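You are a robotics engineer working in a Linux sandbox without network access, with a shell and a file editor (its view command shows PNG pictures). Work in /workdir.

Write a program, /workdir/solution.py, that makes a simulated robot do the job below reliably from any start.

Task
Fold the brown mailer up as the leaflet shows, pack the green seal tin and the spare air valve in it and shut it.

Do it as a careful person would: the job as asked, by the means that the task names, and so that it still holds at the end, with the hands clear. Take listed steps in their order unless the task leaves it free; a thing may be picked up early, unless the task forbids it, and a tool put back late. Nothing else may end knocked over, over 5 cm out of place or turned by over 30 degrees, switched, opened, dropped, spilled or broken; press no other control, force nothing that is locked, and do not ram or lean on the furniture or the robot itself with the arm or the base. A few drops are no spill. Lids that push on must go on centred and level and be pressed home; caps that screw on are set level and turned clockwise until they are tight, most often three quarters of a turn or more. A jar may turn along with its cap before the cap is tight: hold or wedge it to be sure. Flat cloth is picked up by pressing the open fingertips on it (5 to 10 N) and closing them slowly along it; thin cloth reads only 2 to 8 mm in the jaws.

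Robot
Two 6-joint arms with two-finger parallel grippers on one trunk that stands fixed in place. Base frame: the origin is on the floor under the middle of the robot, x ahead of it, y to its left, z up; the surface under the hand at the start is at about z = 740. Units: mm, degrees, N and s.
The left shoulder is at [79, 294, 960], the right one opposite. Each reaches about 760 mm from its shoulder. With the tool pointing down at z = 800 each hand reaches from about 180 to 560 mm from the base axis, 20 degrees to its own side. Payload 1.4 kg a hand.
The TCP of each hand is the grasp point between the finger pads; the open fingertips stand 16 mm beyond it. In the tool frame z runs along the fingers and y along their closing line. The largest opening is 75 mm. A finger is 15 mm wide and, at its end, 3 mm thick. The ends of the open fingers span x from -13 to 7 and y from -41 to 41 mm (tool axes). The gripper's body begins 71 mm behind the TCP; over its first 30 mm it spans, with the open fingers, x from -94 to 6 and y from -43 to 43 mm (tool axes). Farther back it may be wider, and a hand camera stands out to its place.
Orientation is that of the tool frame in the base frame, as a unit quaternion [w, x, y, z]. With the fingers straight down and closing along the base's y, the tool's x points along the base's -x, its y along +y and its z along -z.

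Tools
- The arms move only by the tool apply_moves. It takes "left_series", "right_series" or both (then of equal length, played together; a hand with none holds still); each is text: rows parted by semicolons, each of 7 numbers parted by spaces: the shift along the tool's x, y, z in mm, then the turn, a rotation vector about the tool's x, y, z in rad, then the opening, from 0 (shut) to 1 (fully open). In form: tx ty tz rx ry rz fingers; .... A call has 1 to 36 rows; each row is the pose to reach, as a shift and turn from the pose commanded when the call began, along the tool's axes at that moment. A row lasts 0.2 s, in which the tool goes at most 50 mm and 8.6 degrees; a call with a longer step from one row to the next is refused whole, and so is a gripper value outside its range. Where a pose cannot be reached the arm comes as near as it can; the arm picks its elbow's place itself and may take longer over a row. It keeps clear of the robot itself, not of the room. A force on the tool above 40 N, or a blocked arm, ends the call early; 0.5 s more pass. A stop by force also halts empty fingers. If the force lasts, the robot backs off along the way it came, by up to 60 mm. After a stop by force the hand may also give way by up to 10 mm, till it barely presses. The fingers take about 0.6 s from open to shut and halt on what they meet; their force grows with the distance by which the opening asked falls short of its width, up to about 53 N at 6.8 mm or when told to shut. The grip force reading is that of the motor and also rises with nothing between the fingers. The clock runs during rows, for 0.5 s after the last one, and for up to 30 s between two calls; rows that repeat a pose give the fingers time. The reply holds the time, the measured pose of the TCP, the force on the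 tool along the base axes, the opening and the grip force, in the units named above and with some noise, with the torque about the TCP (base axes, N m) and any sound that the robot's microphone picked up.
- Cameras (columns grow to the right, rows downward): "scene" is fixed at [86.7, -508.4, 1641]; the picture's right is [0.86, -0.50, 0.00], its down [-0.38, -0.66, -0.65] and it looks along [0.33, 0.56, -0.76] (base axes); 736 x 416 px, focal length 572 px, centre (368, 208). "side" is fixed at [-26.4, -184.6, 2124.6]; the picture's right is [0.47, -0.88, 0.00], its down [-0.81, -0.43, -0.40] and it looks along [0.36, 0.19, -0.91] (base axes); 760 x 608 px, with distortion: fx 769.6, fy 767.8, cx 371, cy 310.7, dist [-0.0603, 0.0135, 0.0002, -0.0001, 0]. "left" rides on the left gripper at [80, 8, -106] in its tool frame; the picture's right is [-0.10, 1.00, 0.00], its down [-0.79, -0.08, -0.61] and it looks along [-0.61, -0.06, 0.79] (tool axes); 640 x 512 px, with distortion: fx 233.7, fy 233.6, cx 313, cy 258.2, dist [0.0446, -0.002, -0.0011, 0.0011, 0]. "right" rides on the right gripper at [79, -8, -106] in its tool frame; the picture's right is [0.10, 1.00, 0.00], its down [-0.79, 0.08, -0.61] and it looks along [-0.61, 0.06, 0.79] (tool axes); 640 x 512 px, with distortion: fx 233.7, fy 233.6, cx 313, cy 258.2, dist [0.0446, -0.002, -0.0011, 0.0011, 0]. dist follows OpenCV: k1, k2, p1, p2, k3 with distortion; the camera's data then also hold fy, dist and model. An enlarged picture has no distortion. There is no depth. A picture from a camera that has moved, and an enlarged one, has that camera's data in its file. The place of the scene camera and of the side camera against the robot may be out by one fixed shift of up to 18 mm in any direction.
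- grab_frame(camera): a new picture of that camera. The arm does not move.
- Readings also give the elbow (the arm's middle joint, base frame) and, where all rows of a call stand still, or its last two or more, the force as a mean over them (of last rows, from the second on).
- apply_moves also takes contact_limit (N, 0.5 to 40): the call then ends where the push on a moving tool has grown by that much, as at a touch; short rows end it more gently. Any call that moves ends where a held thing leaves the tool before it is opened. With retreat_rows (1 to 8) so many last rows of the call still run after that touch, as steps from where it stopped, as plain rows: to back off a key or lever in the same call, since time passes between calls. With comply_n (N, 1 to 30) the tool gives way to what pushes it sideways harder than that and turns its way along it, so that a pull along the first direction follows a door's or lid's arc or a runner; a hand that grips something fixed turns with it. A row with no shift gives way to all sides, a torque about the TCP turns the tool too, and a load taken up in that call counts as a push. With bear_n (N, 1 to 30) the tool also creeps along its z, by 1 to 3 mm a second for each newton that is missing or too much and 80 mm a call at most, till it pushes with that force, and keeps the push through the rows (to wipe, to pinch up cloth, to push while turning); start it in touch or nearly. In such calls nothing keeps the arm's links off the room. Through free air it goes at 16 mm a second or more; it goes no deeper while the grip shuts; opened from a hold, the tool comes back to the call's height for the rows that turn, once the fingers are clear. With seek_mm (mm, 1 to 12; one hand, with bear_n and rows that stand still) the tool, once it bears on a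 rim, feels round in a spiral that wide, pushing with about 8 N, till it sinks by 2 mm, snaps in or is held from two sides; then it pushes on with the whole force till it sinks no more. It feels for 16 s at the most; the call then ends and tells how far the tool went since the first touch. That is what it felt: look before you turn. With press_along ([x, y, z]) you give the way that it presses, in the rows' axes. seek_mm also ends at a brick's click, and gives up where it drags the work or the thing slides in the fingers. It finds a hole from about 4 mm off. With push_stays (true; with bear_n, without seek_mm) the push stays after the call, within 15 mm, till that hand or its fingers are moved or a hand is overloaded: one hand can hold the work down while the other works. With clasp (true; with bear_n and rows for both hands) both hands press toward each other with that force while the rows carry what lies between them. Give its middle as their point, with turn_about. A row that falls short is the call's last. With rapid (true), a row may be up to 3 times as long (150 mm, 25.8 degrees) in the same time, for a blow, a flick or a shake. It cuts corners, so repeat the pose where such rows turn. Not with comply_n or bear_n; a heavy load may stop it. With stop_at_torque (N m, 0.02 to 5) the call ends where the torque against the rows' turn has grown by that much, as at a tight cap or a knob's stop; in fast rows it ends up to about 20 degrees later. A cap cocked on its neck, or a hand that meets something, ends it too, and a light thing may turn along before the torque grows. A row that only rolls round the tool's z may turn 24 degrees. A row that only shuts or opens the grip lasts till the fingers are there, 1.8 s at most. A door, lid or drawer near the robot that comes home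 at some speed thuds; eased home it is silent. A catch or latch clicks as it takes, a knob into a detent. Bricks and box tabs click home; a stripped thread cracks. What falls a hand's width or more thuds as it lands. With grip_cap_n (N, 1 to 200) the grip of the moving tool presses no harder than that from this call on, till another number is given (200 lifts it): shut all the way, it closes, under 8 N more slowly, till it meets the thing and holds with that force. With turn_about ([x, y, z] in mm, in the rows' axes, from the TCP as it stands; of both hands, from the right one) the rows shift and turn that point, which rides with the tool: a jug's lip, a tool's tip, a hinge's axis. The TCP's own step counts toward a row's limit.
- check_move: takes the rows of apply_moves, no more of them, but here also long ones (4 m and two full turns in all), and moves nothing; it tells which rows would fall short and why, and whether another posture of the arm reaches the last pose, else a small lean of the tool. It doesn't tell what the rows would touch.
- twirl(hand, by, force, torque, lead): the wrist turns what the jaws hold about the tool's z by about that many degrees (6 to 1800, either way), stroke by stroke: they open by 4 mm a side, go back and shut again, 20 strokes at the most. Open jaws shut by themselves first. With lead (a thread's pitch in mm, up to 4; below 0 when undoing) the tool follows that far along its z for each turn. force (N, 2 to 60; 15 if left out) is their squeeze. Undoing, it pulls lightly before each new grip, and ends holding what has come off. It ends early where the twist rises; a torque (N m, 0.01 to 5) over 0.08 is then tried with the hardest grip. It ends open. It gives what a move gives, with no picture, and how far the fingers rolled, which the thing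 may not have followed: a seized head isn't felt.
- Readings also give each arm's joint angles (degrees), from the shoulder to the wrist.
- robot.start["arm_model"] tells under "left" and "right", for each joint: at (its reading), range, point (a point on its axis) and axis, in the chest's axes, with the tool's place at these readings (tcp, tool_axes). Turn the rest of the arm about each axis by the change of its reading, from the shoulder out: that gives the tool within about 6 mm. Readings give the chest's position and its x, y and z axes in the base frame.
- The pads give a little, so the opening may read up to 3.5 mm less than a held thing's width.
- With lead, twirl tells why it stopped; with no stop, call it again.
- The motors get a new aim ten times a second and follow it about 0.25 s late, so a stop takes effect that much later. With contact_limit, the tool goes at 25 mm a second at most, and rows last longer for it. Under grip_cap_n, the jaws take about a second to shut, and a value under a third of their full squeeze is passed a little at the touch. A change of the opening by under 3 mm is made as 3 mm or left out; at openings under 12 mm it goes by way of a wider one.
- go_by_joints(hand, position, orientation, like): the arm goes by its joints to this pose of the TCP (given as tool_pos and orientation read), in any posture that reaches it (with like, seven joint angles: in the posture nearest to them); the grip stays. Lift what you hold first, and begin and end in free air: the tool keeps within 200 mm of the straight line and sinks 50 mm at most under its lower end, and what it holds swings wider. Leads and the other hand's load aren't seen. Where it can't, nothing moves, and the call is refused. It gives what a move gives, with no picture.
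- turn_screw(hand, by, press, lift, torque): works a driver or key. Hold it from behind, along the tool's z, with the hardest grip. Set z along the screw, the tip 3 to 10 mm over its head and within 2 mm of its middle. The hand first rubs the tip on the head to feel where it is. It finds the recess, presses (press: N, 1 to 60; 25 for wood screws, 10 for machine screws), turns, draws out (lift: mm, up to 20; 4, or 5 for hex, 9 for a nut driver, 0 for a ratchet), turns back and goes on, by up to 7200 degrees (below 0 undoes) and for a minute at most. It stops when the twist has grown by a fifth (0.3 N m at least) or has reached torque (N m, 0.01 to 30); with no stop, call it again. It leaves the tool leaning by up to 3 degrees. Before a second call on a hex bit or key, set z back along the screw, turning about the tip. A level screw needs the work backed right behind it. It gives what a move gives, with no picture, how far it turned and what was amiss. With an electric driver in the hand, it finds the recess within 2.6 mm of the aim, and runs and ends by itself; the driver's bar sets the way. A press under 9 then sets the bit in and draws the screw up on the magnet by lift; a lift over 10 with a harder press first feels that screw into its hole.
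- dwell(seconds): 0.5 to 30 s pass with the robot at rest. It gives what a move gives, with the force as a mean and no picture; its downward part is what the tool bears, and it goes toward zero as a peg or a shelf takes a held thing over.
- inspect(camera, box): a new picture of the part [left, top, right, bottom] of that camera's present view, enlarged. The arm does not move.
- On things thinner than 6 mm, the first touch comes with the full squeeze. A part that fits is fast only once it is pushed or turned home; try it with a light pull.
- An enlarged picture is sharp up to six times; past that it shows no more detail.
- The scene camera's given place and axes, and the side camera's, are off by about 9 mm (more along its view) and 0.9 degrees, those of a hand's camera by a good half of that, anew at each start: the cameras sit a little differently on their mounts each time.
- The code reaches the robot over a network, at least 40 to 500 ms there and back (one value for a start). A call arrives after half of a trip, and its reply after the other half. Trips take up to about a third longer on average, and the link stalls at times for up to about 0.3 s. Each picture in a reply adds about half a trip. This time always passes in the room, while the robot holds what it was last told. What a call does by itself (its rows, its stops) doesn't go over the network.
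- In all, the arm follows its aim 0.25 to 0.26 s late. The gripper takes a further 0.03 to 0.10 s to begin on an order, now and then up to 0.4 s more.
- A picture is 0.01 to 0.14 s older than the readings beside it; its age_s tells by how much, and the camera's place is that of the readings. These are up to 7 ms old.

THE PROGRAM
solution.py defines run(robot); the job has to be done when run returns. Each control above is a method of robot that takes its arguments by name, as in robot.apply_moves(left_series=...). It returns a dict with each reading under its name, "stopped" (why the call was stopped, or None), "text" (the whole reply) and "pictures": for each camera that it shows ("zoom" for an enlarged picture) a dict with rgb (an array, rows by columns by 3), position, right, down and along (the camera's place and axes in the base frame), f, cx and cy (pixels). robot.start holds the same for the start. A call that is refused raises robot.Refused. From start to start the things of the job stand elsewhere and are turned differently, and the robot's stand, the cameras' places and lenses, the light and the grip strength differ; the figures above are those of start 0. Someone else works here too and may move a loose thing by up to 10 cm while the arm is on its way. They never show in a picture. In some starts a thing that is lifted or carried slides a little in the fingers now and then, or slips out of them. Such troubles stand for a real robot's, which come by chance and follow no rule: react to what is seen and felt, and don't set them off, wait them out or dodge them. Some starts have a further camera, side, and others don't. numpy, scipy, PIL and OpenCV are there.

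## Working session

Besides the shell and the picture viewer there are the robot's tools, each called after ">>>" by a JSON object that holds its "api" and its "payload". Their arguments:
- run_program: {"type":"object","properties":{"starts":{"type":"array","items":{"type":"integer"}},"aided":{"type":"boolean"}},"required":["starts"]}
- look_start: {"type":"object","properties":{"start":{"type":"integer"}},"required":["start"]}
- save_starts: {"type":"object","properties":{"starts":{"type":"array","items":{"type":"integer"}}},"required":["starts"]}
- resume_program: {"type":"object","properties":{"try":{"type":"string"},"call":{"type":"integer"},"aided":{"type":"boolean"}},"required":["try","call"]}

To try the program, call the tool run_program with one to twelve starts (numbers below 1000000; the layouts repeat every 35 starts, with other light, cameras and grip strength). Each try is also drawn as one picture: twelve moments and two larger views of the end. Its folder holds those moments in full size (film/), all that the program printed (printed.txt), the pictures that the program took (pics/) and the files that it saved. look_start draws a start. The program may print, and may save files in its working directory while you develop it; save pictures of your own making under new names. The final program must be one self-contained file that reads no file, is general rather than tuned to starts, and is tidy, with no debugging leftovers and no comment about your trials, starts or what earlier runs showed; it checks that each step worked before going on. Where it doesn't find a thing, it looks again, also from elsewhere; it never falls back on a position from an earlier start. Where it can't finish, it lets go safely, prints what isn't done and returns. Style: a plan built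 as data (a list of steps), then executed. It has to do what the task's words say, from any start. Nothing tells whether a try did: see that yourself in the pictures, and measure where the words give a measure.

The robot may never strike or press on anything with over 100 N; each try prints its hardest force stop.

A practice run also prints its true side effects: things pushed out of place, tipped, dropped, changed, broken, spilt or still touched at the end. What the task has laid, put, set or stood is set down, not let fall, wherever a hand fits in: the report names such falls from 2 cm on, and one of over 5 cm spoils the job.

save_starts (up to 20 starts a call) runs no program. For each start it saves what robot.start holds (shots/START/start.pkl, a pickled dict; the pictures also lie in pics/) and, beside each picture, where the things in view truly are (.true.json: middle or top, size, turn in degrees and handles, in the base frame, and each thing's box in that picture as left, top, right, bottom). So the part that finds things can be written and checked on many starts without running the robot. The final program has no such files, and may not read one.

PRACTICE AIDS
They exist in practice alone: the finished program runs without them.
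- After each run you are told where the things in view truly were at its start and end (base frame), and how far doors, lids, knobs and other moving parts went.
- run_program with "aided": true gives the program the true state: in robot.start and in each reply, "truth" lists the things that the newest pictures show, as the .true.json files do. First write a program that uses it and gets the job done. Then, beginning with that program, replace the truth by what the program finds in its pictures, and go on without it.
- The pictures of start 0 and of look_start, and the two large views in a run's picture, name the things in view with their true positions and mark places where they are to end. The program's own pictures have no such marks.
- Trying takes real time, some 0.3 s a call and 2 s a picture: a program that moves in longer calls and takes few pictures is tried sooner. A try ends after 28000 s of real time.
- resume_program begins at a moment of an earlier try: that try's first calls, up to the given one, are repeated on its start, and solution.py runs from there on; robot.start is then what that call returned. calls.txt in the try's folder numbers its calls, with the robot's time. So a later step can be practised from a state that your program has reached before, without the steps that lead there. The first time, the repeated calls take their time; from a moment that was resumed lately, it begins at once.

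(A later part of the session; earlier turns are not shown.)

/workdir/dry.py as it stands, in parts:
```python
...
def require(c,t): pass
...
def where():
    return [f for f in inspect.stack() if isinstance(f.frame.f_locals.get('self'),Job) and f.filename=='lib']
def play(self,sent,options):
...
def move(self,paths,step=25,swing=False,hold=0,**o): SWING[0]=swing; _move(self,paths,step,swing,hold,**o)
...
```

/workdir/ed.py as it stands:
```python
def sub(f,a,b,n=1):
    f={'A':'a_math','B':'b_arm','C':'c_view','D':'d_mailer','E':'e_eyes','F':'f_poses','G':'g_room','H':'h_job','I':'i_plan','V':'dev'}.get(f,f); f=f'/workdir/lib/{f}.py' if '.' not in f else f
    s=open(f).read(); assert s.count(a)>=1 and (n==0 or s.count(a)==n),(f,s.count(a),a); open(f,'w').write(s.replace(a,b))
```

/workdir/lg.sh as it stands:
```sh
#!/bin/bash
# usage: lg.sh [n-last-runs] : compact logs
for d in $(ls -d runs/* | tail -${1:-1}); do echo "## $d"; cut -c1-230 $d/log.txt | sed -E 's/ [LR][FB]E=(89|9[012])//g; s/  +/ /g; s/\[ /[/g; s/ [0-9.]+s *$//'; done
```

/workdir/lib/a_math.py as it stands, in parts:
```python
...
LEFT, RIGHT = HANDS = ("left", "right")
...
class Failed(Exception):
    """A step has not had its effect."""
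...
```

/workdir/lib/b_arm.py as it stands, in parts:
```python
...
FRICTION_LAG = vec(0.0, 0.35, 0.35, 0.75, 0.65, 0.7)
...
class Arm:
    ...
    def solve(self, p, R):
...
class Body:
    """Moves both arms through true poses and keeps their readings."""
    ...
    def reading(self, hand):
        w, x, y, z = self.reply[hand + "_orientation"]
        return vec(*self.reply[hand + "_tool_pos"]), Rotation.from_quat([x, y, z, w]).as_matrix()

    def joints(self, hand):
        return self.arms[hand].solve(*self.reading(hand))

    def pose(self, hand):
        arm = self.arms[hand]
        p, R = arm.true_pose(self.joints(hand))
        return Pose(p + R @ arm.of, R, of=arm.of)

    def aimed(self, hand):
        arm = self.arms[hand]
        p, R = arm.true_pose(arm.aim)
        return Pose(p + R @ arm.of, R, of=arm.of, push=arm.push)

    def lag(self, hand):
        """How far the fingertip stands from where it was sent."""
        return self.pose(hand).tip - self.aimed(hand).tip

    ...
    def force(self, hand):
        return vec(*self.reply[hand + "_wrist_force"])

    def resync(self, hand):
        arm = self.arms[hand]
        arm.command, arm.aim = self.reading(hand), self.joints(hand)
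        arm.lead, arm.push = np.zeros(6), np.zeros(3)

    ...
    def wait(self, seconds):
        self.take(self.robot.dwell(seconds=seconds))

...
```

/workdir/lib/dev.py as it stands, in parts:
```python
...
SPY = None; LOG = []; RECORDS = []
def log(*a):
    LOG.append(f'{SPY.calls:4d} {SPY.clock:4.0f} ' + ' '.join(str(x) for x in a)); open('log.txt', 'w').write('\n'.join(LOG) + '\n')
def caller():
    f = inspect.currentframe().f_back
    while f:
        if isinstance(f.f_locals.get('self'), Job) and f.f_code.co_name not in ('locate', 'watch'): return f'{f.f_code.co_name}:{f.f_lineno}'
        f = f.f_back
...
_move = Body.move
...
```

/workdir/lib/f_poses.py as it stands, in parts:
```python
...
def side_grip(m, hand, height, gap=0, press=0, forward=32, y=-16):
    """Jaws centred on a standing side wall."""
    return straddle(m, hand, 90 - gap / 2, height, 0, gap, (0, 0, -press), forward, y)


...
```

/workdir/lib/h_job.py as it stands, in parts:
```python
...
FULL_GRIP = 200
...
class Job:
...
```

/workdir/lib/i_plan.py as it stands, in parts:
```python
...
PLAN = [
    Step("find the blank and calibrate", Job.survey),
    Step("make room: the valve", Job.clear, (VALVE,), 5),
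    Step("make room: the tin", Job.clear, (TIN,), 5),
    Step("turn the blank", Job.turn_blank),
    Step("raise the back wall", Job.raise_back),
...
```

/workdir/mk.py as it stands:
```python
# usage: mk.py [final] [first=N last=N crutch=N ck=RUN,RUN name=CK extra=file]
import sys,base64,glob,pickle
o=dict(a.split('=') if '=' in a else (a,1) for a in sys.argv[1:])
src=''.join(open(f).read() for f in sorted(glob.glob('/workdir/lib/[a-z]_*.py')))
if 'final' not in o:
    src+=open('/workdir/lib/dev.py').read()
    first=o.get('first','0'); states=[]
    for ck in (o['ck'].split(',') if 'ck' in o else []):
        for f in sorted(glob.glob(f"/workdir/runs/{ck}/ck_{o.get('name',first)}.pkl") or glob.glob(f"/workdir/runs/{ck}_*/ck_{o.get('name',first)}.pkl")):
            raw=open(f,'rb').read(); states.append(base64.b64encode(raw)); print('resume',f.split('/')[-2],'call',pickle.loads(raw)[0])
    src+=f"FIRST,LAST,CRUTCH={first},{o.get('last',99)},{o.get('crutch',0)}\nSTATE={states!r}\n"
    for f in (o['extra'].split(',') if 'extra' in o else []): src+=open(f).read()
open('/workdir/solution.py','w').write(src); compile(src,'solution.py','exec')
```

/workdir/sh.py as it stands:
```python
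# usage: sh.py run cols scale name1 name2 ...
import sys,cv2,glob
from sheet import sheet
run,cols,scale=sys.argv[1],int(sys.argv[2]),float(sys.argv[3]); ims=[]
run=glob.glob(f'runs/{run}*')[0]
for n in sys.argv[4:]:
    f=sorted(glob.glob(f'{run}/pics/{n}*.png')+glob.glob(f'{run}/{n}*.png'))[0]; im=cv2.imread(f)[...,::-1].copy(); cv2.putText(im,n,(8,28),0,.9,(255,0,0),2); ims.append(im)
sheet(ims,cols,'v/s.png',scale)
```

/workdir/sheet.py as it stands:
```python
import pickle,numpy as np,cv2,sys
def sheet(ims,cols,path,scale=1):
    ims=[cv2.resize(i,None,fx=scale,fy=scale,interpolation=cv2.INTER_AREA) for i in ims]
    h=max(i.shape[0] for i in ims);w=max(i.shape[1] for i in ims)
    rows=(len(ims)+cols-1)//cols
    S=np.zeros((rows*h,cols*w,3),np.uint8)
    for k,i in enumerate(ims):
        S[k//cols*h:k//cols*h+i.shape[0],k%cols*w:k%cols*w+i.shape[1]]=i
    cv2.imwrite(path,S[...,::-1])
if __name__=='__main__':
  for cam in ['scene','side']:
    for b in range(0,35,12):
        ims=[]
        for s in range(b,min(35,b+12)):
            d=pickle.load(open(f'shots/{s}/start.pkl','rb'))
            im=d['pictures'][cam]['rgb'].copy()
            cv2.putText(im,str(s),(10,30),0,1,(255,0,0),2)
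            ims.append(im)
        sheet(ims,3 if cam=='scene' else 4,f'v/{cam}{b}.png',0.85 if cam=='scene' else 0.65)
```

```bash
cd /workdir && grep " miss" runs/130_start2/log.txt | sed -E 's/.*room/room/; s/  +/ /g' | cut -c1-400; cat > x/e.py <<'E'
_settle=Body.settle
def settle(self, *hands, within=1.0):
    for c in ('scene','side','left','right'):
        try: SPY.grab_frame(camera=c)
        except Exception as e: log(c,'none')
    log('pose',self.pose(LEFT).tip,self.pose(LEFT).R.tolist())
    raise Failed('stop')
Body.settle=settle
Job.let_go=lambda s:None
E
python3 mk.py first=11 last=12 ck=130_start2 extra=x/e.py
```

```text
room 198.0 [492. 133. 740.] 6.000000000000014 [[403, -48, 185], [408, -222, -88], [407, -15, -89], [371, 34, -79], [437, -19, -110]] blank [368.4 9.6 -98.4] [374. 7. -99.] {'tin': [array([349.6, 288.9])], 'valve': [array([ 313. , -300.1])]} [[578.0, 344.0, 873.0], -85.0]
resume 130_start2 call 291
```

>>> {"api": "resume_program", "payload": {"try": "130_start2", "call": 291, "aided": true}}

```text
start 2: the program ran to its end; ended at 520 s after 10 calls; force stops 0; side effects: parcel right side is still touched; parcel right inner is still touched; picture: runs/137_start2/film.png
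truly, at the start (base frame, mm): brown mailer middle [374.0, 7.0, 741.0], turned -99.0 degrees; green seal tin middle [331.0, 299.0, 748.0], turned -179.0 degrees; brown mailer inside top [378.0, 6.0, 743.0], turned -99.0 degrees; spare air valve middle [314.0, -303.0, 749.0], turned 92.0 degrees; brown mailer left front ear middle [313.0, 131.0, 741.0], turned to -0.0 degrees (shut 90.0, open 0.0); brown mailer left outer wall middle [394.0, 129.0, 741.0], turned to -0.0 degrees (shut 90.0, open 0.0); brown mailer left wall top middle [400.0, 162.0, 741.0], turned to -0.0 degrees (shut 90.0, open 0.0); brown mailer left inner wall middle [405.0, 195.0, 741.0], turned to -0.0 degrees (shut 90.0, open 0.0); brown mailer front wall middle [293.0, 20.0, 741.0], turned to 0.0 degrees (shut 90.0, open 0.0); brown mailer right front ear middle [276.0, -91.0, 741.0], turned to -0.0 degrees (shut 90.0, open 0.0); brown mailer left back ear middle [472.0, 104.0, 741.0], turned to 0.0 degrees (shut 90.0, open 0.0); brown mailer right outer wall middle [354.0, -116.0, 741.0], turned to -0.0 degrees (shut 90.0, open 0.0); brown mailer right wall top middle [348.0, -149.0, 741.0], turned to -0.0 degrees (shut 90.0, open 0.0); brown mailer right inner wall middle [343.0, -182.0, 741.0], turned to -0.0 degrees (shut 90.0, open 0.0); brown mailer back wall middle [455.0, -7.0, 741.0], turned to -0.0 degrees (shut 90.0, open 0.0); brown mailer right back ear middle [435.0, -118.0, 741.0], turned to 0.0 degrees (shut 90.0, open 0.0)
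truly, at the end (base frame, mm): brown mailer middle [402.0, -221.0, 780.0], turned -87.0 degrees; green seal tin middle [331.0, 299.0, 748.0], turned -179.0 degrees; brown mailer inside top [406.0, -221.0, 782.0], turned -87.0 degrees; spare air valve middle [380.0, -510.0, 749.0], turned 179.0 degrees; brown mailer right front ear middle [378.0, -312.0, 811.0], turned to 89.5 degrees (shut 90.0, open 0.0); brown mailer right inner wall middle [407.0, -307.0, 813.0], turned to 98.6 degrees (shut 90.0, open 0.0); brown mailer right wall top middle [408.0, -311.0, 842.0], turned to 81.7 degrees (shut 90.0, open 0.0); brown mailer right outer wall middle [408.0, -314.0, 811.0], turned to 89.7 degrees (shut 90.0, open 0.0); brown mailer left inner wall middle [392.0, -30.0, 781.0], turned to -0.0 degrees (shut 90.0, open 0.0); brown mailer left wall top middle [394.0, -63.0, 781.0], turned to 0.0 degrees (shut 90.0, open 0.0); brown mailer front wall middle [351.0, -223.0, 812.0], turned to 88.4 degrees (shut 90.0, open 0.0); brown mailer right lid wing middle [466.0, -322.0, 890.0], turned to 0.0 degrees (shut 90.0, open 0.0); brown mailer left outer wall middle [396.0, -97.0, 781.0], turned to 0.6 degrees (shut 90.0, open 0.0); brown mailer back wall middle [455.0, -218.0, 810.0], turned to 88.4 degrees (shut 90.0, open 0.0); brown mailer lid middle [460.0, -218.0, 890.0], turned to -0.8 degrees (shut 90.0, open 0.0); brown mailer left front ear middle [369.0, -133.0, 811.0], turned to 91.9 degrees (shut 90.0, open 0.0)
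truly, parts that move: brown mailer left front ear turns from 90 (shut) to 0 (open) degrees: -0 at the start, -0 to 91.9 on the way, 91.9 at the end; brown mailer left outer wall turns from 90 (shut) to 0 (open) degrees: -0 at the start, -0 to 0.6 on the way, 0.6 at the end; brown mailer left wall top turns from 90 (shut) to 0 (open) degrees: -0 at the start, -0 to -0 on the way, 0 at the end; brown mailer left inner wall turns from 90 (shut) to 0 (open) degrees: -0 at the start, -0 to -0 on the way, -0 at the end; brown mailer front wall turns from 90 (shut) to 0 (open) degrees: 0 at the start, 0 to 88.4 on the way, 88.4 at the end; brown mailer right front ear turns from 90 (shut) to 0 (open) degrees: -0 at the start, -0 to 89.8 on the way, 89.5 at the end; brown mailer left back ear turns from 90 (shut) to 0 (open) degrees: 0 at the start, 0 to 0 on the way, 0 at the end; brown mailer right outer wall turns from 90 (shut) to 0 (open) degrees: -0 at the start, -0 to 90.3 on the way, 89.7 at the end
roll the left side in: stop
NOT DONE 11 roll the left side in
```

```bash
cd /workdir && d=$(ls -d runs/* | tail -1); cat $d/log.txt | cut -c1-300; n=$(ls $d/pics | grep png | tail -4 | sed 's/.png//' | tr '\n' ' '); echo $n; python3 sh.py 137 2 1.0 $n
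```

```text
 291  507 == 11 roll the left side in
 295  513  loc carry:1140 [ 408 -221  -87] err [ 2 -1  0] front=88 LFE=92  mis 0.05 
 301  519 pose [386.   16.3 754.8] [[-0.9069810819082511, -0.06049898783298746, 0.4168035382907903], [-0.36625969649665135, 0.601895545624141, -0.7096305988893084], [-0.20794026012948794, -0.7962798657689404, -0.5680662140880052]]
 301  519 PRINT roll the left side in: stop
 301  519 PRINT NOT DONE 11 roll the left side in
341_scene 342_side 343_left 344_right
```

View /workdir/v/s.png

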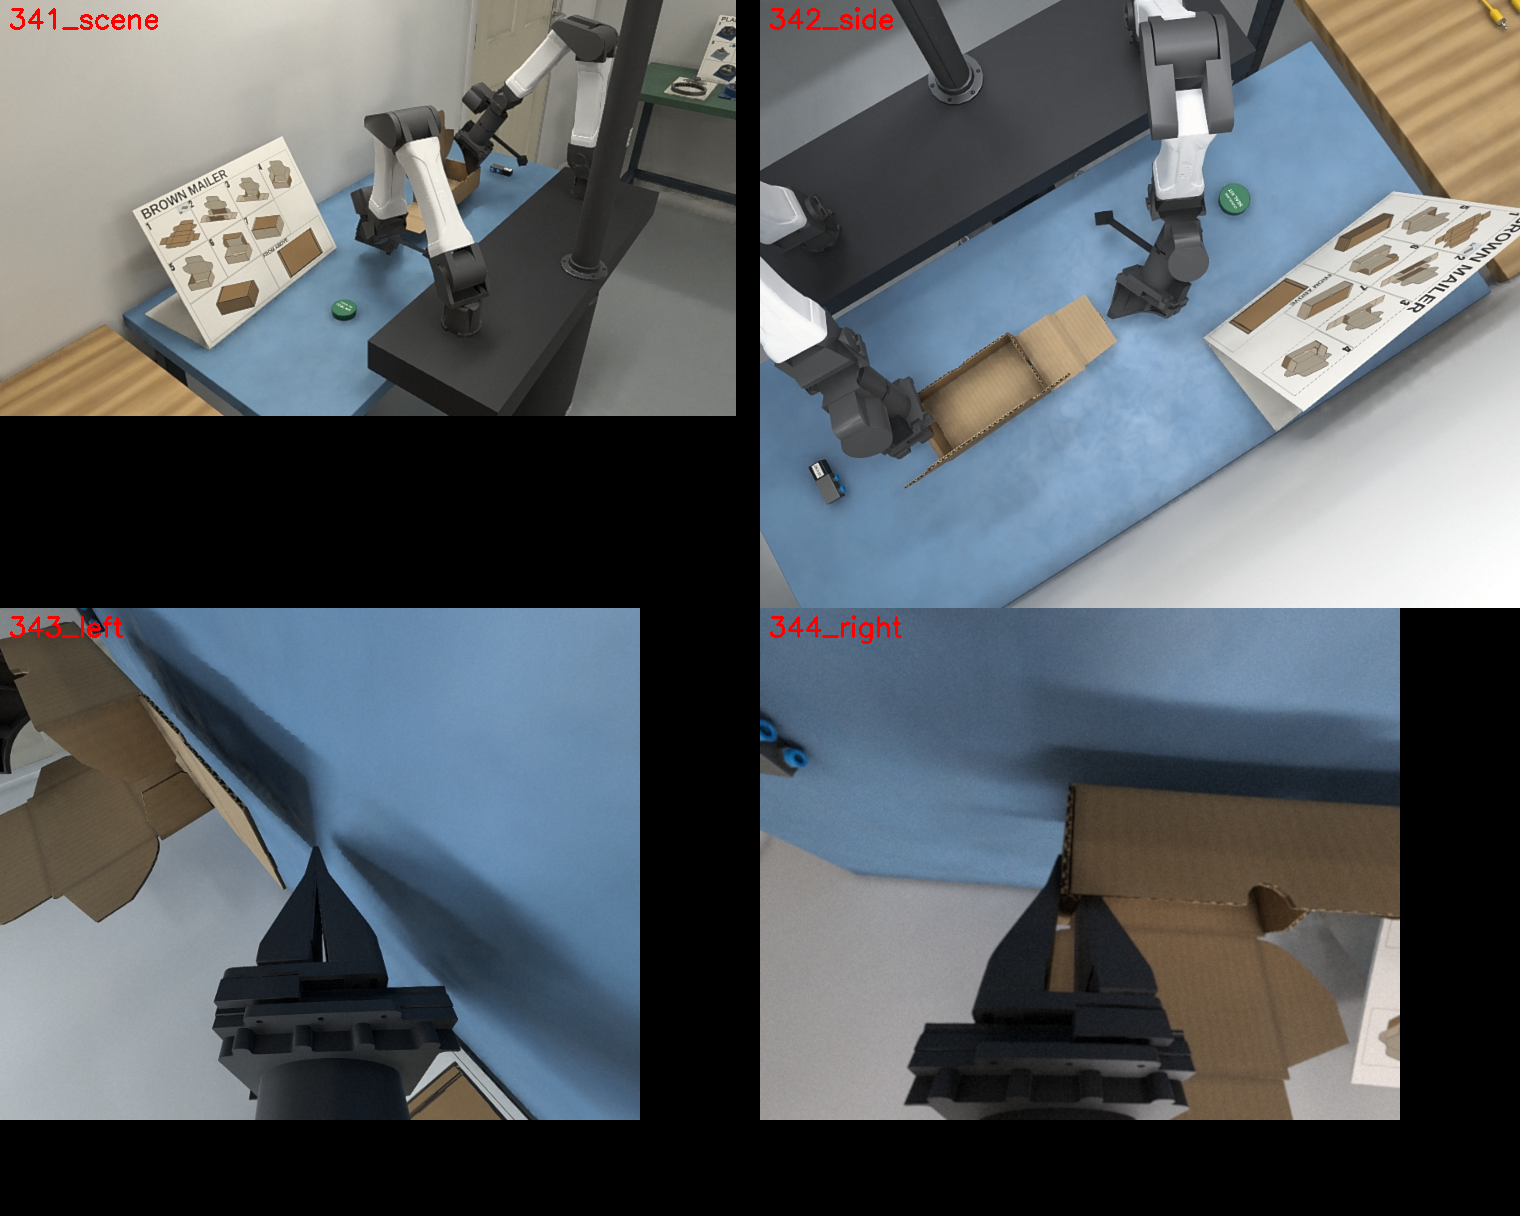

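```bash
cd /workdir && cat > x/e.py <<'E'
def test(self, hand):
    b=self.body; m=self.mailer
    def show(t):
        a=b.arms[LEFT]; log(t,'cmd-read',a.solve(*a.command)-b.joints(LEFT),'q',b.joints(LEFT).round(2).tolist(),'F',b.force(LEFT))
    show('before')
    self.move({hand: side_grip(m, hand, 31, 20, 0, 30, -12)}, step=5, hold=1, grip_cap_n=FULL_GRIP)
    log(b.reply['text'][:300])
    show('after'); b.wait(2); show('later')
    self.move({LEFT: b.aimed(LEFT)}); show('resent')
PLAN[10].action=test
E
python3 mk.py first=10 last=11 ck=130_start2 extra=x/e.py
```

```text
resume 130_start2 call 270
```

>>> {"api": "resume_program", "payload": {"try": "130_start2", "call": 270, "aided": true}}

```text
start 2: the program ran to its end; ended at 483 s after 3 calls; force stops 0; side effects: parcel left front ear is still touched; parcel left back ear is still touched; parcel right side is still touched; parcel right inner is still touched; picture: runs/138_start2/film.png
truly, at the start (base frame, mm): brown mailer middle [374.0, 7.0, 741.0], turned -99.0 degrees; green seal tin middle [331.0, 299.0, 748.0], turned -179.0 degrees; brown mailer inside top [378.0, 6.0, 743.0], turned -99.0 degrees; spare air valve middle [314.0, -303.0, 749.0], turned 92.0 degrees; brown mailer left front ear middle [313.0, 131.0, 741.0], turned to -0.0 degrees (shut 90.0, open 0.0); brown mailer left outer wall middle [394.0, 129.0, 741.0], turned to -0.0 degrees (shut 90.0, open 0.0); brown mailer left wall top middle [400.0, 162.0, 741.0], turned to -0.0 degrees (shut 90.0, open 0.0); brown mailer left inner wall middle [405.0, 195.0, 741.0], turned to -0.0 degrees (shut 90.0, open 0.0); brown mailer front wall middle [293.0, 20.0, 741.0], turned to 0.0 degrees (shut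 90.0, open 0.0); brown mailer right front ear middle [276.0, -91.0, 741.0], turned to -0.0 degrees (shut 90.0, open 0.0); brown mailer left back ear middle [472.0, 104.0, 741.0], turned to 0.0 degrees (shut 90.0, open 0.0); brown mailer right outer wall middle [354.0, -116.0, 741.0], turned to -0.0 degrees (shut 90.0, open 0.0); brown mailer right wall top middle [348.0, -149.0, 741.0], turned to -0.0 degrees (shut 90.0, open 0.0); brown mailer right inner wall middle [343.0, -182.0, 741.0], turned to -0.0 degrees (shut 90.0, open 0.0); brown mailer back wall middle [455.0, -7.0, 741.0], turned to -0.0 degrees (shut 90.0, open 0.0); brown mailer right back ear middle [435.0, -118.0, 741.0], turned to 0.0 degrees (shut 90.0, open 0.0)
truly, at the end (base frame, mm): brown mailer middle [406.0, -8.0, 742.0], turned -90.0 degrees; green seal tin middle [331.0, 299.0, 748.0], turned -179.0 degrees; brown mailer inside top [410.0, -8.0, 743.0], turned -90.0 degrees; spare air valve middle [380.0, -510.0, 749.0], turned 179.0 degrees; brown mailer right front ear middle [376.0, -97.0, 772.0], turned to 92.3 degrees (shut 90.0, open 0.0); brown mailer right wall top middle [406.0, -98.0, 802.0], turned to 90.9 degrees (shut 90.0, open 0.0); brown mailer right inner wall middle [406.0, -85.0, 774.0], turned to 71.0 degrees (shut 90.0, open 0.0); brown mailer right outer wall middle [406.0, -101.0, 772.0], turned to 90.3 degrees (shut 90.0, open 0.0); brown mailer left front ear middle [376.0, 81.0, 772.0], turned to 92.2 degrees (shut 90.0, open 0.0); brown mailer left back ear middle [436.0, 81.0, 771.0], turned to 91.9 degrees (shut 90.0, open 0.0); brown mailer left outer wall middle [406.0, 116.0, 742.0], turned to 0.5 degrees (shut 90.0, open 0.0); brown mailer right back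 ear middle [435.0, -98.0, 771.0], turned to 91.0 degrees (shut 90.0, open 0.0); brown mailer left wall top middle [406.0, 150.0, 742.0], turned to 0.0 degrees (shut 90.0, open 0.0); brown mailer front wall middle [353.0, -8.0, 772.0], turned to 87.3 degrees (shut 90.0, open 0.0); brown mailer left lid wing middle [460.0, 96.0, 852.0], turned to 1.2 degrees (shut 90.0, open 0.0); brown mailer right lid wing middle [461.0, -113.0, 852.0], turned to 0.0 degrees (shut 90.0, open 0.0)
truly, parts that move: brown mailer left front ear turns from 90 (shut) to 0 (open) degrees: -0 at the start, -24.9 to 165.7 on the way, 92.2 at the end; brown mailer left outer wall turns from 90 (shut) to 0 (open) degrees: -0 at the start, -0.9 to 1.6 on the way, 0.5 at the end; brown mailer left wall top turns from 90 (shut) to 0 (open) degrees: -0 at the start, -0 to -0 on the way, 0 at the end; brown mailer left inner wall turns from 90 (shut) to 0 (open) degrees: -0 at the start, -0 to -0 on the way, -0 at the end; brown mailer front wall turns from 90 (shut) to 0 (open) degrees: 0 at the start, -4.7 to 147.1 on the way, 87.3 at the end; brown mailer right front ear turns from 90 (shut) to 0 (open) degrees: -0 at the start, -24.9 to 164.4 on the way, 92.3 at the end; brown mailer left back ear turns from 90 (shut) to 0 (open) degrees: 0 at the start, -0.1 to 155.5 on the way, 91.9 at the end; brown mailer right outer wall turns from 90 (shut) to 0 (open) degrees: -0 at the start, -1 to 90.4 on the way, 90.3 at the end
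DONE 483s
```

```bash
cd /workdir && d=$(ls -d runs/* | tail -1); cat $d/log.txt | cut -c1-300
```

```text
 270  477 == 10 lock the right side
 270  477 before cmd-read [-0.   0.5  0.2  0.9  0.1  1.4] q [-42.18, 28.59, 129.0, -14.43, 27.75, -30.04] F [-1.5  1.   4.8]
 271  480    STOP test:1979 stopped in row 3 (right hand): the held thing left the tool; the commanded pose is now the measured one
 271  480 clock: 479.8
left_tool_pos: [399.0, 72.3, 781.0]
left_orientation: [0.384, 0.02, 0.923, 0.002]
left_wrist_force: [-0.3, 1.7, 2.1]
left_torque: [-0.31, 0.11, -0.07]
left_finger_gap: 2.2
left_grip_force: 59.9
left_joint angles: [42.1, 28.5, 0.0, 129.0, -14.6, 117.8, 30.1]
left_elbow: [168.0, 202.0, 11
 271  480 after cmd-read [-0.2  0.5  0.   1.3  0.1  1.4] q [-42.05, 28.5, 129.13, -14.79, 27.79, -30.06] F [-0.3  1.7  2.1]
 272  482 later cmd-read [-0.2  0.5  0.   1.3  0.   1.5] q [-42.04, 28.5, 129.12, -14.76, 27.82, -30.16] F [-0.7  1.2  0.7]
 273  483 resent cmd-read [-0.2  0.5  0.1  1.2 -0.   1.7] q [-42.04, 28.51, 129.1, -14.72, 27.86, -30.29] F [-0.6  1.5  2. ]
 273  483 PRINT DONE 483s
```

```bash
cd /workdir && cat > /tmp/e.py <<'E'
from ed import sub
sub('B','''                for hand in sent:
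                    self.resync(hand)
                    self.arms[hand].adrift |= "force" in stopped
                require("held thing" in stopped, stopped)
''','''                idle = {hand: [(arm.command, arm.opening, arm.aim, arm.lead, arm.push)]
                        for hand, arm in self.arms.items() if hand not in sent}
                for hand in HANDS:
                    self.resync(hand)
                require("held thing" in stopped, stopped)
                self.play(idle, {})
''')
sub('B','''        arm = self.arms[hand]
        arm.command, arm.aim = self.reading(hand), self.joints(hand)
        arm.lead, arm.push = np.zeros(6), np.zeros(3)
''','''        """Takes the measured pose for the commanded one, as the robot does with both hands after any stop."""
        arm = self.arms[hand]
        arm.command, arm.aim = self.reading(hand), self.joints(hand)
        arm.lead, arm.push, arm.adrift = np.zeros(6), np.zeros(3), True
''')
sub('B','''            if swing and self.arms[hand].adrift:
''','''            if swing and self.arms[hand].adrift and not self.arms[hand].push.any():
''')
sub('B','''                arm.trim = np.clip(arm.trim + 0.9 * (arm.aim - self.joints(hand)), -3, 3)
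''','''                miss = arm.aim - self.joints(hand)
                arm.lead = np.where(abs(miss) > 0.25, np.sign(miss) * FRICTION_LAG, arm.lead)
                arm.trim = np.clip(arm.trim + 0.7 * miss, -2.5, 2.5)
''')
E
python3 -c "exec(open('/tmp/e.py').read())"
cat > x/e.py <<'E'
_settle=Body.settle
def settle(self,*hands,**k):
    L=[]; mv=self.move; c=caller()
    def spy(*a,**kk):
        L.append(round(float(np.linalg.norm(self.lag(hands[0]))),1)); return _move(self,*a,**kk)
    self.move=spy
    _settle(self,*hands,**k); del self.move
    log('settle',c,hands[0][0],L,round(float(np.linalg.norm(self.lag(hands[0]))),1),self.arms[hands[0]].trim)
Body.settle=settle
E
python3 mk.py first=10 ck=130_start2 extra=x/e.py
```

```text
resume 130_start2 call 270
```

>>> {"api": "resume_program", "payload": {"try": "130_start2", "call": 270, "aided": true}}

```text
start 2: the program ran to its end; ended at 899 s after 272 calls; force stops 0; side effects: none; picture: runs/139_start2/film.png
truly, at the start (base frame, mm): brown mailer middle [374.0, 7.0, 741.0], turned -99.0 degrees; green seal tin middle [331.0, 299.0, 748.0], turned -179.0 degrees; brown mailer inside top [378.0, 6.0, 743.0], turned -99.0 degrees; spare air valve middle [314.0, -303.0, 749.0], turned 92.0 degrees; brown mailer left front ear middle [313.0, 131.0, 741.0], turned to -0.0 degrees (shut 90.0, open 0.0); brown mailer left outer wall middle [394.0, 129.0, 741.0], turned to -0.0 degrees (shut 90.0, open 0.0); brown mailer left wall top middle [400.0, 162.0, 741.0], turned to -0.0 degrees (shut 90.0, open 0.0); brown mailer left inner wall middle [405.0, 195.0, 741.0], turned to -0.0 degrees (shut 90.0, open 0.0); brown mailer front wall middle [293.0, 20.0, 741.0], turned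 to 0.0 degrees (shut 90.0, open 0.0); brown mailer right front ear middle [276.0, -91.0, 741.0], turned to -0.0 degrees (shut 90.0, open 0.0); brown mailer left back ear middle [472.0, 104.0, 741.0], turned to 0.0 degrees (shut 90.0, open 0.0); brown mailer right outer wall middle [354.0, -116.0, 741.0], turned to -0.0 degrees (shut 90.0, open 0.0); brown mailer right wall top middle [348.0, -149.0, 741.0], turned to -0.0 degrees (shut 90.0, open 0.0); brown mailer right inner wall middle [343.0, -182.0, 741.0], turned to -0.0 degrees (shut 90.0, open 0.0); brown mailer back wall middle [455.0, -7.0, 741.0], turned to -0.0 degrees (shut 90.0, open 0.0); brown mailer right back ear middle [435.0, -118.0, 741.0], turned to 0.0 degrees (shut 90.0, open 0.0)
truly, at the end (base frame, mm): brown mailer middle [462.0, -24.0, 741.0], turned -114.0 degrees; green seal tin middle [470.0, 3.0, 751.0], turned -172.0 degrees; brown mailer inside top [465.0, -26.0, 743.0], turned -114.0 degrees; spare air valve middle [441.0, -50.0, 752.0], turned 154.0 degrees; brown mailer right wall top middle [424.0, -106.0, 803.0], turned to 84.7 degrees (shut 90.0, open 0.0); brown mailer right outer wall middle [423.0, -109.0, 772.0], turned to 89.6 degrees (shut 90.0, open 0.0); brown mailer right inner wall middle [426.0, -102.0, 773.0], turned to 94.6 degrees (shut 90.0, open 0.0); brown mailer right lid wing middle [430.0, -97.0, 778.0], turned to 95.5 degrees (shut 90.0, open 0.0); brown mailer left front ear middle [472.0, 70.0, 771.0], turned to 89.5 degrees (shut 90.0, open 0.0); brown mailer left wall top middle [499.0, 58.0, 803.0], turned to 80.6 degrees (shut 90.0, open 0.0); brown mailer left outer wall middle [500.0, 61.0, 772.0], turned to 89.6 degrees (shut 90.0, open 0.0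); brown mailer left inner wall middle [497.0, 55.0, 774.0], turned to 98.7 degrees (shut 90.0, open 0.0); brown mailer left lid wing middle [496.0, 49.0, 778.0], turned to 94.3 degrees (shut 90.0, open 0.0); brown mailer front wall middle [414.0, -2.0, 772.0], turned to 89.2 degrees (shut 90.0, open 0.0); brown mailer lid middle [462.0, -24.0, 800.0], turned to 91.4 degrees (shut 90.0, open 0.0); brown mailer tuck flap middle [417.0, -4.0, 771.0], turned to 88.2 degrees (shut 90.0, open 0.0)
truly, parts that move: brown mailer left front ear turns from 90 (shut) to 0 (open) degrees: -0 at the start, -0 to 92.4 on the way, 89.5 at the end; brown mailer left outer wall turns from 90 (shut) to 0 (open) degrees: -0 at the start, -0 to 90.4 on the way, 89.6 at the end; brown mailer left wall top turns from 90 (shut) to 0 (open) degrees: -0 at the start, -0 to 98.9 on the way, 80.6 at the end; brown mailer left inner wall turns from 90 (shut) to 0 (open) degrees: -0 at the start, -0 to 111.7 on the way, 98.7 at the end; brown mailer front wall turns from 90 (shut) to 0 (open) degrees: 0 at the start, 0 to 89.6 on the way, 89.2 at the end; brown mailer right front ear turns from 90 (shut) to 0 (open) degrees: -0 at the start, -0 to 93.7 on the way, 89.6 at the end; brown mailer left back ear turns from 90 (shut) to 0 (open) degrees: 0 at the start, 0 to 92 on the way, 89.5 at the end; brown mailer right outer wall turns from 90 (shut) to 0 (open) degrees: -0 at the start, -0 to 90.4 on the way, 89.6 at the end
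tuck the flap in: the flap does not bend far enough to pass the front wall
DONE 898s
```

```bash
cd /workdir && ./lg.sh 1 | grep -v "BAD$" | grep -v " loc " | cut -c1-150
```

```text
## runs/139_start2
 270 477 == 10 lock the right side
 271 480 STOP click_side:1657 stopped in row 3 (right hand): the held thing left the tool; the commanded pose is now the measured one
 276 488 HEAR click_side:1661 heard: click
 279 492 settle hold_side:1205 r [3.3] 0.8 [0. -0.1 -0.1 -0.4 -0. -0.2]
 287 502 == 11 roll the left side in
 297 520 settle raise_side:1634 l [5.8, 2.3, 2.0, 1.0] 0.2 [0. -0.2 -0.4 0.2 0.2 -0. ]
 307 535 == 12 lock the left side
 321 559 HEAR click_side:1661 heard: click
 330 578 == 13 pack the valve
 340 593 find valve [380.0, -510.0] err [3.3 -4.1] 3
 345 599 settle pick:1294 r [2.8, 4.3, 1.3, 1.3] 4.4 [-0.2 0.4 -0.3 -0.3 0.1 -0.4]
 351 605 settle pick:1299 r [3.3, 1.8, 1.2, 2.6] 2.8 [0.1 0.1 -0.2 -0.4 -0.2 -0.6]
 362 623 settle put_in:1380 r [4.9, 2.4, 2.2, 2.1] 1.5 [0. -0.3 -0.5 -0.4 -0.8 -0. ]
 369 637 == 14 pack the tin
 377 647 find tin [331.0, 299.0] err [-11.2 7.1] 
 382 653 settle pick:1294 l [4.0, 3.0, 1.7, 3.3] 2.3 [0. -0.1 -0.4 -0. -0.2 0.2]
 387 658 settle pick:1299 l [1.9, 2.9, 2.1] 0.7 [0. 0. -0.2 -0.2 -0.2 0. ]
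 398 673 settle put_in:1380 l [3.9, 7.6, 5.7, 3.3] 1.7 [-0. -0.1 -0.1 -0. -0.3 -0.3]
 405 686 == 15 fold the right wing
 413 694 settle hold_lid:1695 l [3.1, 2.6, 4.1, 2.0] 4.2 [0. -0.4 -0.4 0.1 -0.1 -0.2]
 426 726 == 16 fold the left wing
 432 734 settle hold_lid:1695 r [3.3, 5.1] 0.8 [0. -0.2 0.2 -0.1 -0. -0.4]
 447 770 == 17 fold the tuck flap
 455 778 settle hold_front:1176 r [2.9, 4.7] 0.9 [-0. -0.1 0.1 0.2 0.1 0.2]
 471 796 settle fold_flap:1730 r [] 0.9 [-0. -0.1 0.1 0.2 0.1 0.2]
 480 814 == 18 tuck the flap in
 487 822 settle tuck_flap:1752 r [3.9, 1.6, 2.3] 0.6 [0.1 0.2 -0.3 0.3 0.4 0.1]
 493 832 STOP tuck_flap:1757 stopped in row 2 (right hand): the held thing left the tool; the commanded pose is now the measured one
 506 848 PRINT tuck the flap in: the flap does not bend far enough to pass the front wall
 523 868 settle tuck_flap:1752 r [2.0, 1.8, 4.5, 1.3] 0.5 [-0.1 0.3 -0. -0. 0.1 0. ]
 533 883 == 19 press the lid home
 542 898 PRINT DONE
```

```bash
cd /workdir && cat > /tmp/e.py <<'E'
from ed import sub
sub('B','''                miss = arm.aim - self.joints(hand)
                arm.lead = np.where(abs(miss) > 0.25, np.sign(miss) * FRICTION_LAG, arm.lead)
                arm.trim = np.clip(arm.trim + 0.7 * miss, -2.5, 2.5)
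''','''                before, misses[hand] = misses[hand], arm.aim - self.joints(hand)
                stuck = misses[hand] * before > 0.6 * before ** 2
                wanted = arm.lead + np.where(stuck, 1.6, 0.9) * misses[hand]
                arm.lead = np.clip(wanted, -FRICTION_LAG, FRICTION_LAG)
                arm.trim = np.clip(arm.trim + wanted - arm.lead, -2.5, 2.5)
''')
sub('B','''        """Trims the commands till the free fingertips stand where they were sent."""
''','''        """Corrects the commands till the free fingertips stand where they were sent; what friction can't explain is kept as trim."""
        misses = dict.fromkeys(hands, 0)
''')
E
python3 -c "exec(open('/tmp/e.py').read())"
python3 mk.py first=10 ck=130_start2 extra=x/e.py;  grep -A14 "== 18" runs/139_start2/log.txt | cut -c1-200 | sed -E 's/  +/ /g'
```

```text
resume 130_start2 call 270
 480 814 == 18 tuck the flap in
 482 814 loc tuck_flap:1748 [ 445 -22 -110] err [0 2 0] front=89 RW=96 lid=1(-1) flap=44(+1) mis 0.02 
 487 822 settle tuck_flap:1752 r [3.9, 1.6, 2.3] 0.6 [ 0.1 0.2 -0.3 0.3 0.4 0.1]
 491 827 loc tuck_flap:1758 [ 450 -23 -111] err [0 3 0] front=90 RW=96 lid=30(+2) flap=103(+1) mis 0.01 
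 493 832 STOP tuck_flap:1757 stopped in row 2 (right hand): the held thing left the tool; the commanded pose is now the measured one
 497 833 loc tuck_flap:1758 [ 453 -23 -112] err [2 4 1] front=90 RW=96 lid=43(+2) flap=112(-1) mis 0.01 
 501 838 loc tuck_flap:1758 [ 457 -23 -113] err [-1 7 1] front=90 RW=96 lid=51(-16) flap=128(-19) mis 0.15 BAD
 501 838 loc tuck_flap:1758 [ 457 -23 -113] err [0 2 1] front=90 RW=96 lid=51(-12) flap=128(-84) mis 0.12 BAD
 505 843 loc tuck_flap:1758 [ 457 -23 -113] err [0 3 1] front=90 RW=96 lid=44(+1) flap=128(-103) mis 0.10 BAD
 505 843 loc tuck_flap:1758 [ 457 -23 -113] err [2 1 2] front=90 RW=96 back=91 lid=44(-18) flap=128(-73) mis 0.14 BAD
 506 848 PRINT tuck the flap in: the flap does not bend far enough to pass the front wall
 517 860 loc tuck_flap:1748 [ 458 -24 -113] err [1 2 1] front=90 RW=96 lid=28(-0) flap=76(+2) mis 0.04 
 523 868 settle tuck_flap:1752 r [2.0, 1.8, 4.5, 1.3] 0.5 [-0.1 0.3 -0. -0. 0.1 0. ]
 527 872 loc tuck_flap:1758 [ 466 -25 -114] err [2 3 0] front=90 RW=96 lid=41(+0) flap=112(-1) mis 0.03 
 533 883 loc tuck_flap:1772 [ 461 -24 -114] err [1 2 0] front=89 RW=96 lid=91(-5) flap=88(-1) mis 0.02 
```

>>> {"api": "resume_program", "payload": {"try": "130_start2", "call": 270, "aided": true}}

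```text
start 2: the program ran to its end; ended at 852 s after 238 calls; force stops 0; side effects: none; picture: runs/140_start2/film.png
truly, at the start (base frame, mm): brown mailer middle [374.0, 7.0, 741.0], turned -99.0 degrees; green seal tin middle [331.0, 299.0, 748.0], turned -179.0 degrees; brown mailer inside top [378.0, 6.0, 743.0], turned -99.0 degrees; spare air valve middle [314.0, -303.0, 749.0], turned 92.0 degrees; brown mailer left front ear middle [313.0, 131.0, 741.0], turned to -0.0 degrees (shut 90.0, open 0.0); brown mailer left outer wall middle [394.0, 129.0, 741.0], turned to -0.0 degrees (shut 90.0, open 0.0); brown mailer left wall top middle [400.0, 162.0, 741.0], turned to -0.0 degrees (shut 90.0, open 0.0); brown mailer left inner wall middle [405.0, 195.0, 741.0], turned to -0.0 degrees (shut 90.0, open 0.0); brown mailer front wall middle [293.0, 20.0, 741.0], turned to 0.0 degrees (shut 90.0, open 0.0); brown mailer right front ear middle [276.0, -91.0, 741.0], turned to -0.0 degrees (shut 90.0, open 0.0); brown mailer left back ear middle [472.0, 104.0, 741.0], turned to 0.0 degrees (shut 90.0, open 0.0); brown mailer right outer wall middle [354.0, -116.0, 741.0], turned to -0.0 degrees (shut 90.0, open 0.0); brown mailer right wall top middle [348.0, -149.0, 741.0], turned to -0.0 degrees (shut 90.0, open 0.0); brown mailer right inner wall middle [343.0, -182.0, 741.0], turned to -0.0 degrees (shut 90.0, open 0.0); brown mailer back wall middle [455.0, -7.0, 741.0], turned to -0.0 degrees (shut 90.0, open 0.0); brown mailer right back ear middle [435.0, -118.0, 741.0], turned to 0.0 degrees (shut 90.0, open 0.0)
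truly, at the end (base frame, mm): brown mailer middle [449.0, -16.0, 741.0], turned -110.0 degrees; green seal tin middle [456.0, 11.0, 751.0], turned -168.0 degrees; spare air valve middle [428.0, -47.0, 752.0], turned 157.0 degrees; brown mailer right wall top middle [418.0, -100.0, 803.0], turned to 86.0 degrees (shut 90.0, open 0.0); brown mailer right outer wall middle [417.0, -103.0, 772.0], turned to 89.6 degrees (shut 90.0, open 0.0); brown mailer right inner wall middle [419.0, -97.0, 773.0], turned to 93.3 degrees (shut 90.0, open 0.0); brown mailer right lid wing middle [422.0, -91.0, 778.0], turned to 94.5 degrees (shut 90.0, open 0.0); brown mailer left wall top middle [481.0, 69.0, 803.0], turned to 80.6 degrees (shut 90.0, open 0.0); brown mailer left outer wall middle [482.0, 72.0, 772.0], turned to 89.6 degrees (shut 90.0, open 0.0); brown mailer left inner wall middle [479.0, 65.0, 774.0], turned to 98.6 degrees (shut 90.0, open 0.0); brown mailer left lid wing middle [478.0, 59.0, 778.0], turned to 94.3 degrees (shut 90.0, open 0.0); brown mailer front wall middle [400.0, 3.0, 772.0], turned to 89.2 degrees (shut 90.0, open 0.0); brown mailer tuck flap middle [403.0, 1.0, 771.0], turned to 88.1 degrees (shut 90.0, open 0.0); brown mailer lid middle [449.0, -16.0, 800.0], turned to 91.5 degrees (shut 90.0, open 0.0); brown mailer left back ear middle [507.0, 59.0, 770.0], turned to 89.5 degrees (shut 90.0, open 0.0); brown mailer back wall middle [497.0, -33.0, 772.0], turned to 91.2 degrees (shut 90.0, open 0.0)
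truly, parts that move: brown mailer left front ear turns from 90 (shut) to 0 (open) degrees: -0 at the start, -0 to 92.4 on the way, 89.5 at the end; brown mailer left outer wall turns from 90 (shut) to 0 (open) degrees: -0 at the start, -0 to 90.4 on the way, 89.6 at the end; brown mailer left wall top turns from 90 (shut) to 0 (open) degrees: -0 at the start, -0 to 99.4 on the way, 80.6 at the end; brown mailer left inner wall turns from 90 (shut) to 0 (open) degrees: -0 at the start, -0 to 110.5 on the way, 98.6 at the end; brown mailer front wall turns from 90 (shut) to 0 (open) degrees: 0 at the start, 0 to 89.5 on the way, 89.2 at the end; brown mailer right front ear turns from 90 (shut) to 0 (open) degrees: -0 at the start, -0 to 93.7 on the way, 89.6 at the end; brown mailer left back ear turns from 90 (shut) to 0 (open) degrees: 0 at the start, 0 to 92 on the way, 89.5 at the end; brown mailer right outer wall turns from 90 (shut) to 0 (open) degrees: -0 at the start, -0 to 90.4 on the way, 89.6 at the end
DONE 852s
```

```bash
cd /workdir && ./lg.sh 1 | grep -v "BAD$" | grep -v " loc " | grep -v "== " | cut -c1-150
```

```text
## runs/140_start2
 271 480 STOP click_side:1660 stopped in row 3 (right hand): the held thing left the tool; the commanded pose is now the measured one
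 276 488 HEAR click_side:1664 heard: click
 281 493 settle hold_side:1208 r [3.5, 2.4, 1.2] 0.3 [-0. -0.1 -0.2 0.3 -0. -0.1]
 299 520 settle raise_side:1637 l [6.5, 5.5, 2.7, 1.7] 2.0 [-0.2 -0.1 -0.1 -0.4 -0.4 -0. ]
 314 545 HEAR click_side:1664 heard: click
 333 578 find valve [380.0, -510.0] err [4.1 -4.2] 3
 338 584 settle pick:1297 r [1.5, 1.1, 1.2, 2.2] 2.3 [-0.1 0. -0.2 -0. 0.1 -0.1]
 344 590 settle pick:1302 r [2.0, 1.1, 1.4, 1.3] 1.7 [-0. 0. -0.1 -0.3 0.1 -0.1]
 355 608 settle put_in:1383 r [5.9, 2.0, 1.8, 1.1] 1.9 [-0.1 0. -0.4 0.6 -0.5 -0.1]
 370 632 find tin [331.0, 299.0] err [-11.5 7.4] 
 375 638 settle pick:1297 l [3.5, 5.6, 5.2, 2.2] 0.6 [-0.3 -0.1 -0. 0.3 0.4 -0.4]
 380 642 settle pick:1302 l [6.8, 2.0, 3.0] 1.0 [0. -0.1 -0. 0.3 -0.1 -0.1]
 391 658 settle put_in:1383 l [6.4, 2.1, 5.1, 1.3] 2.1 [-0.1 -0. -0. 0.2 0.6 -0.1]
 406 679 settle hold_lid:1698 l [1.1, 3.1, 3.7, 2.0] 2.0 [-0.1 0. 0. 0.2 -0.6 0.2]
 426 719 settle hold_lid:1698 r [2.2, 2.8, 1.5] 0.9 [0. 0. -0.4 0.2 -0. 0. ]
 451 765 settle hold_front:1179 r [1.8, 1.8, 1.7, 1.5] 0.9 [-0.1 0.1 -0.3 -0. -0. 0. ]
 471 787 settle fold_flap:1733 r [1.9, 2.7, 2.8, 1.4] 2.5 [0.1 -0.1 -0.3 0.3 -0. 0. ]
 485 810 settle tuck_flap:1755 r [2.0] 0.7 [0.1 -0.2 0.3 -0.5 -0. 0. ]
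 508 852 PRINT DONE
```

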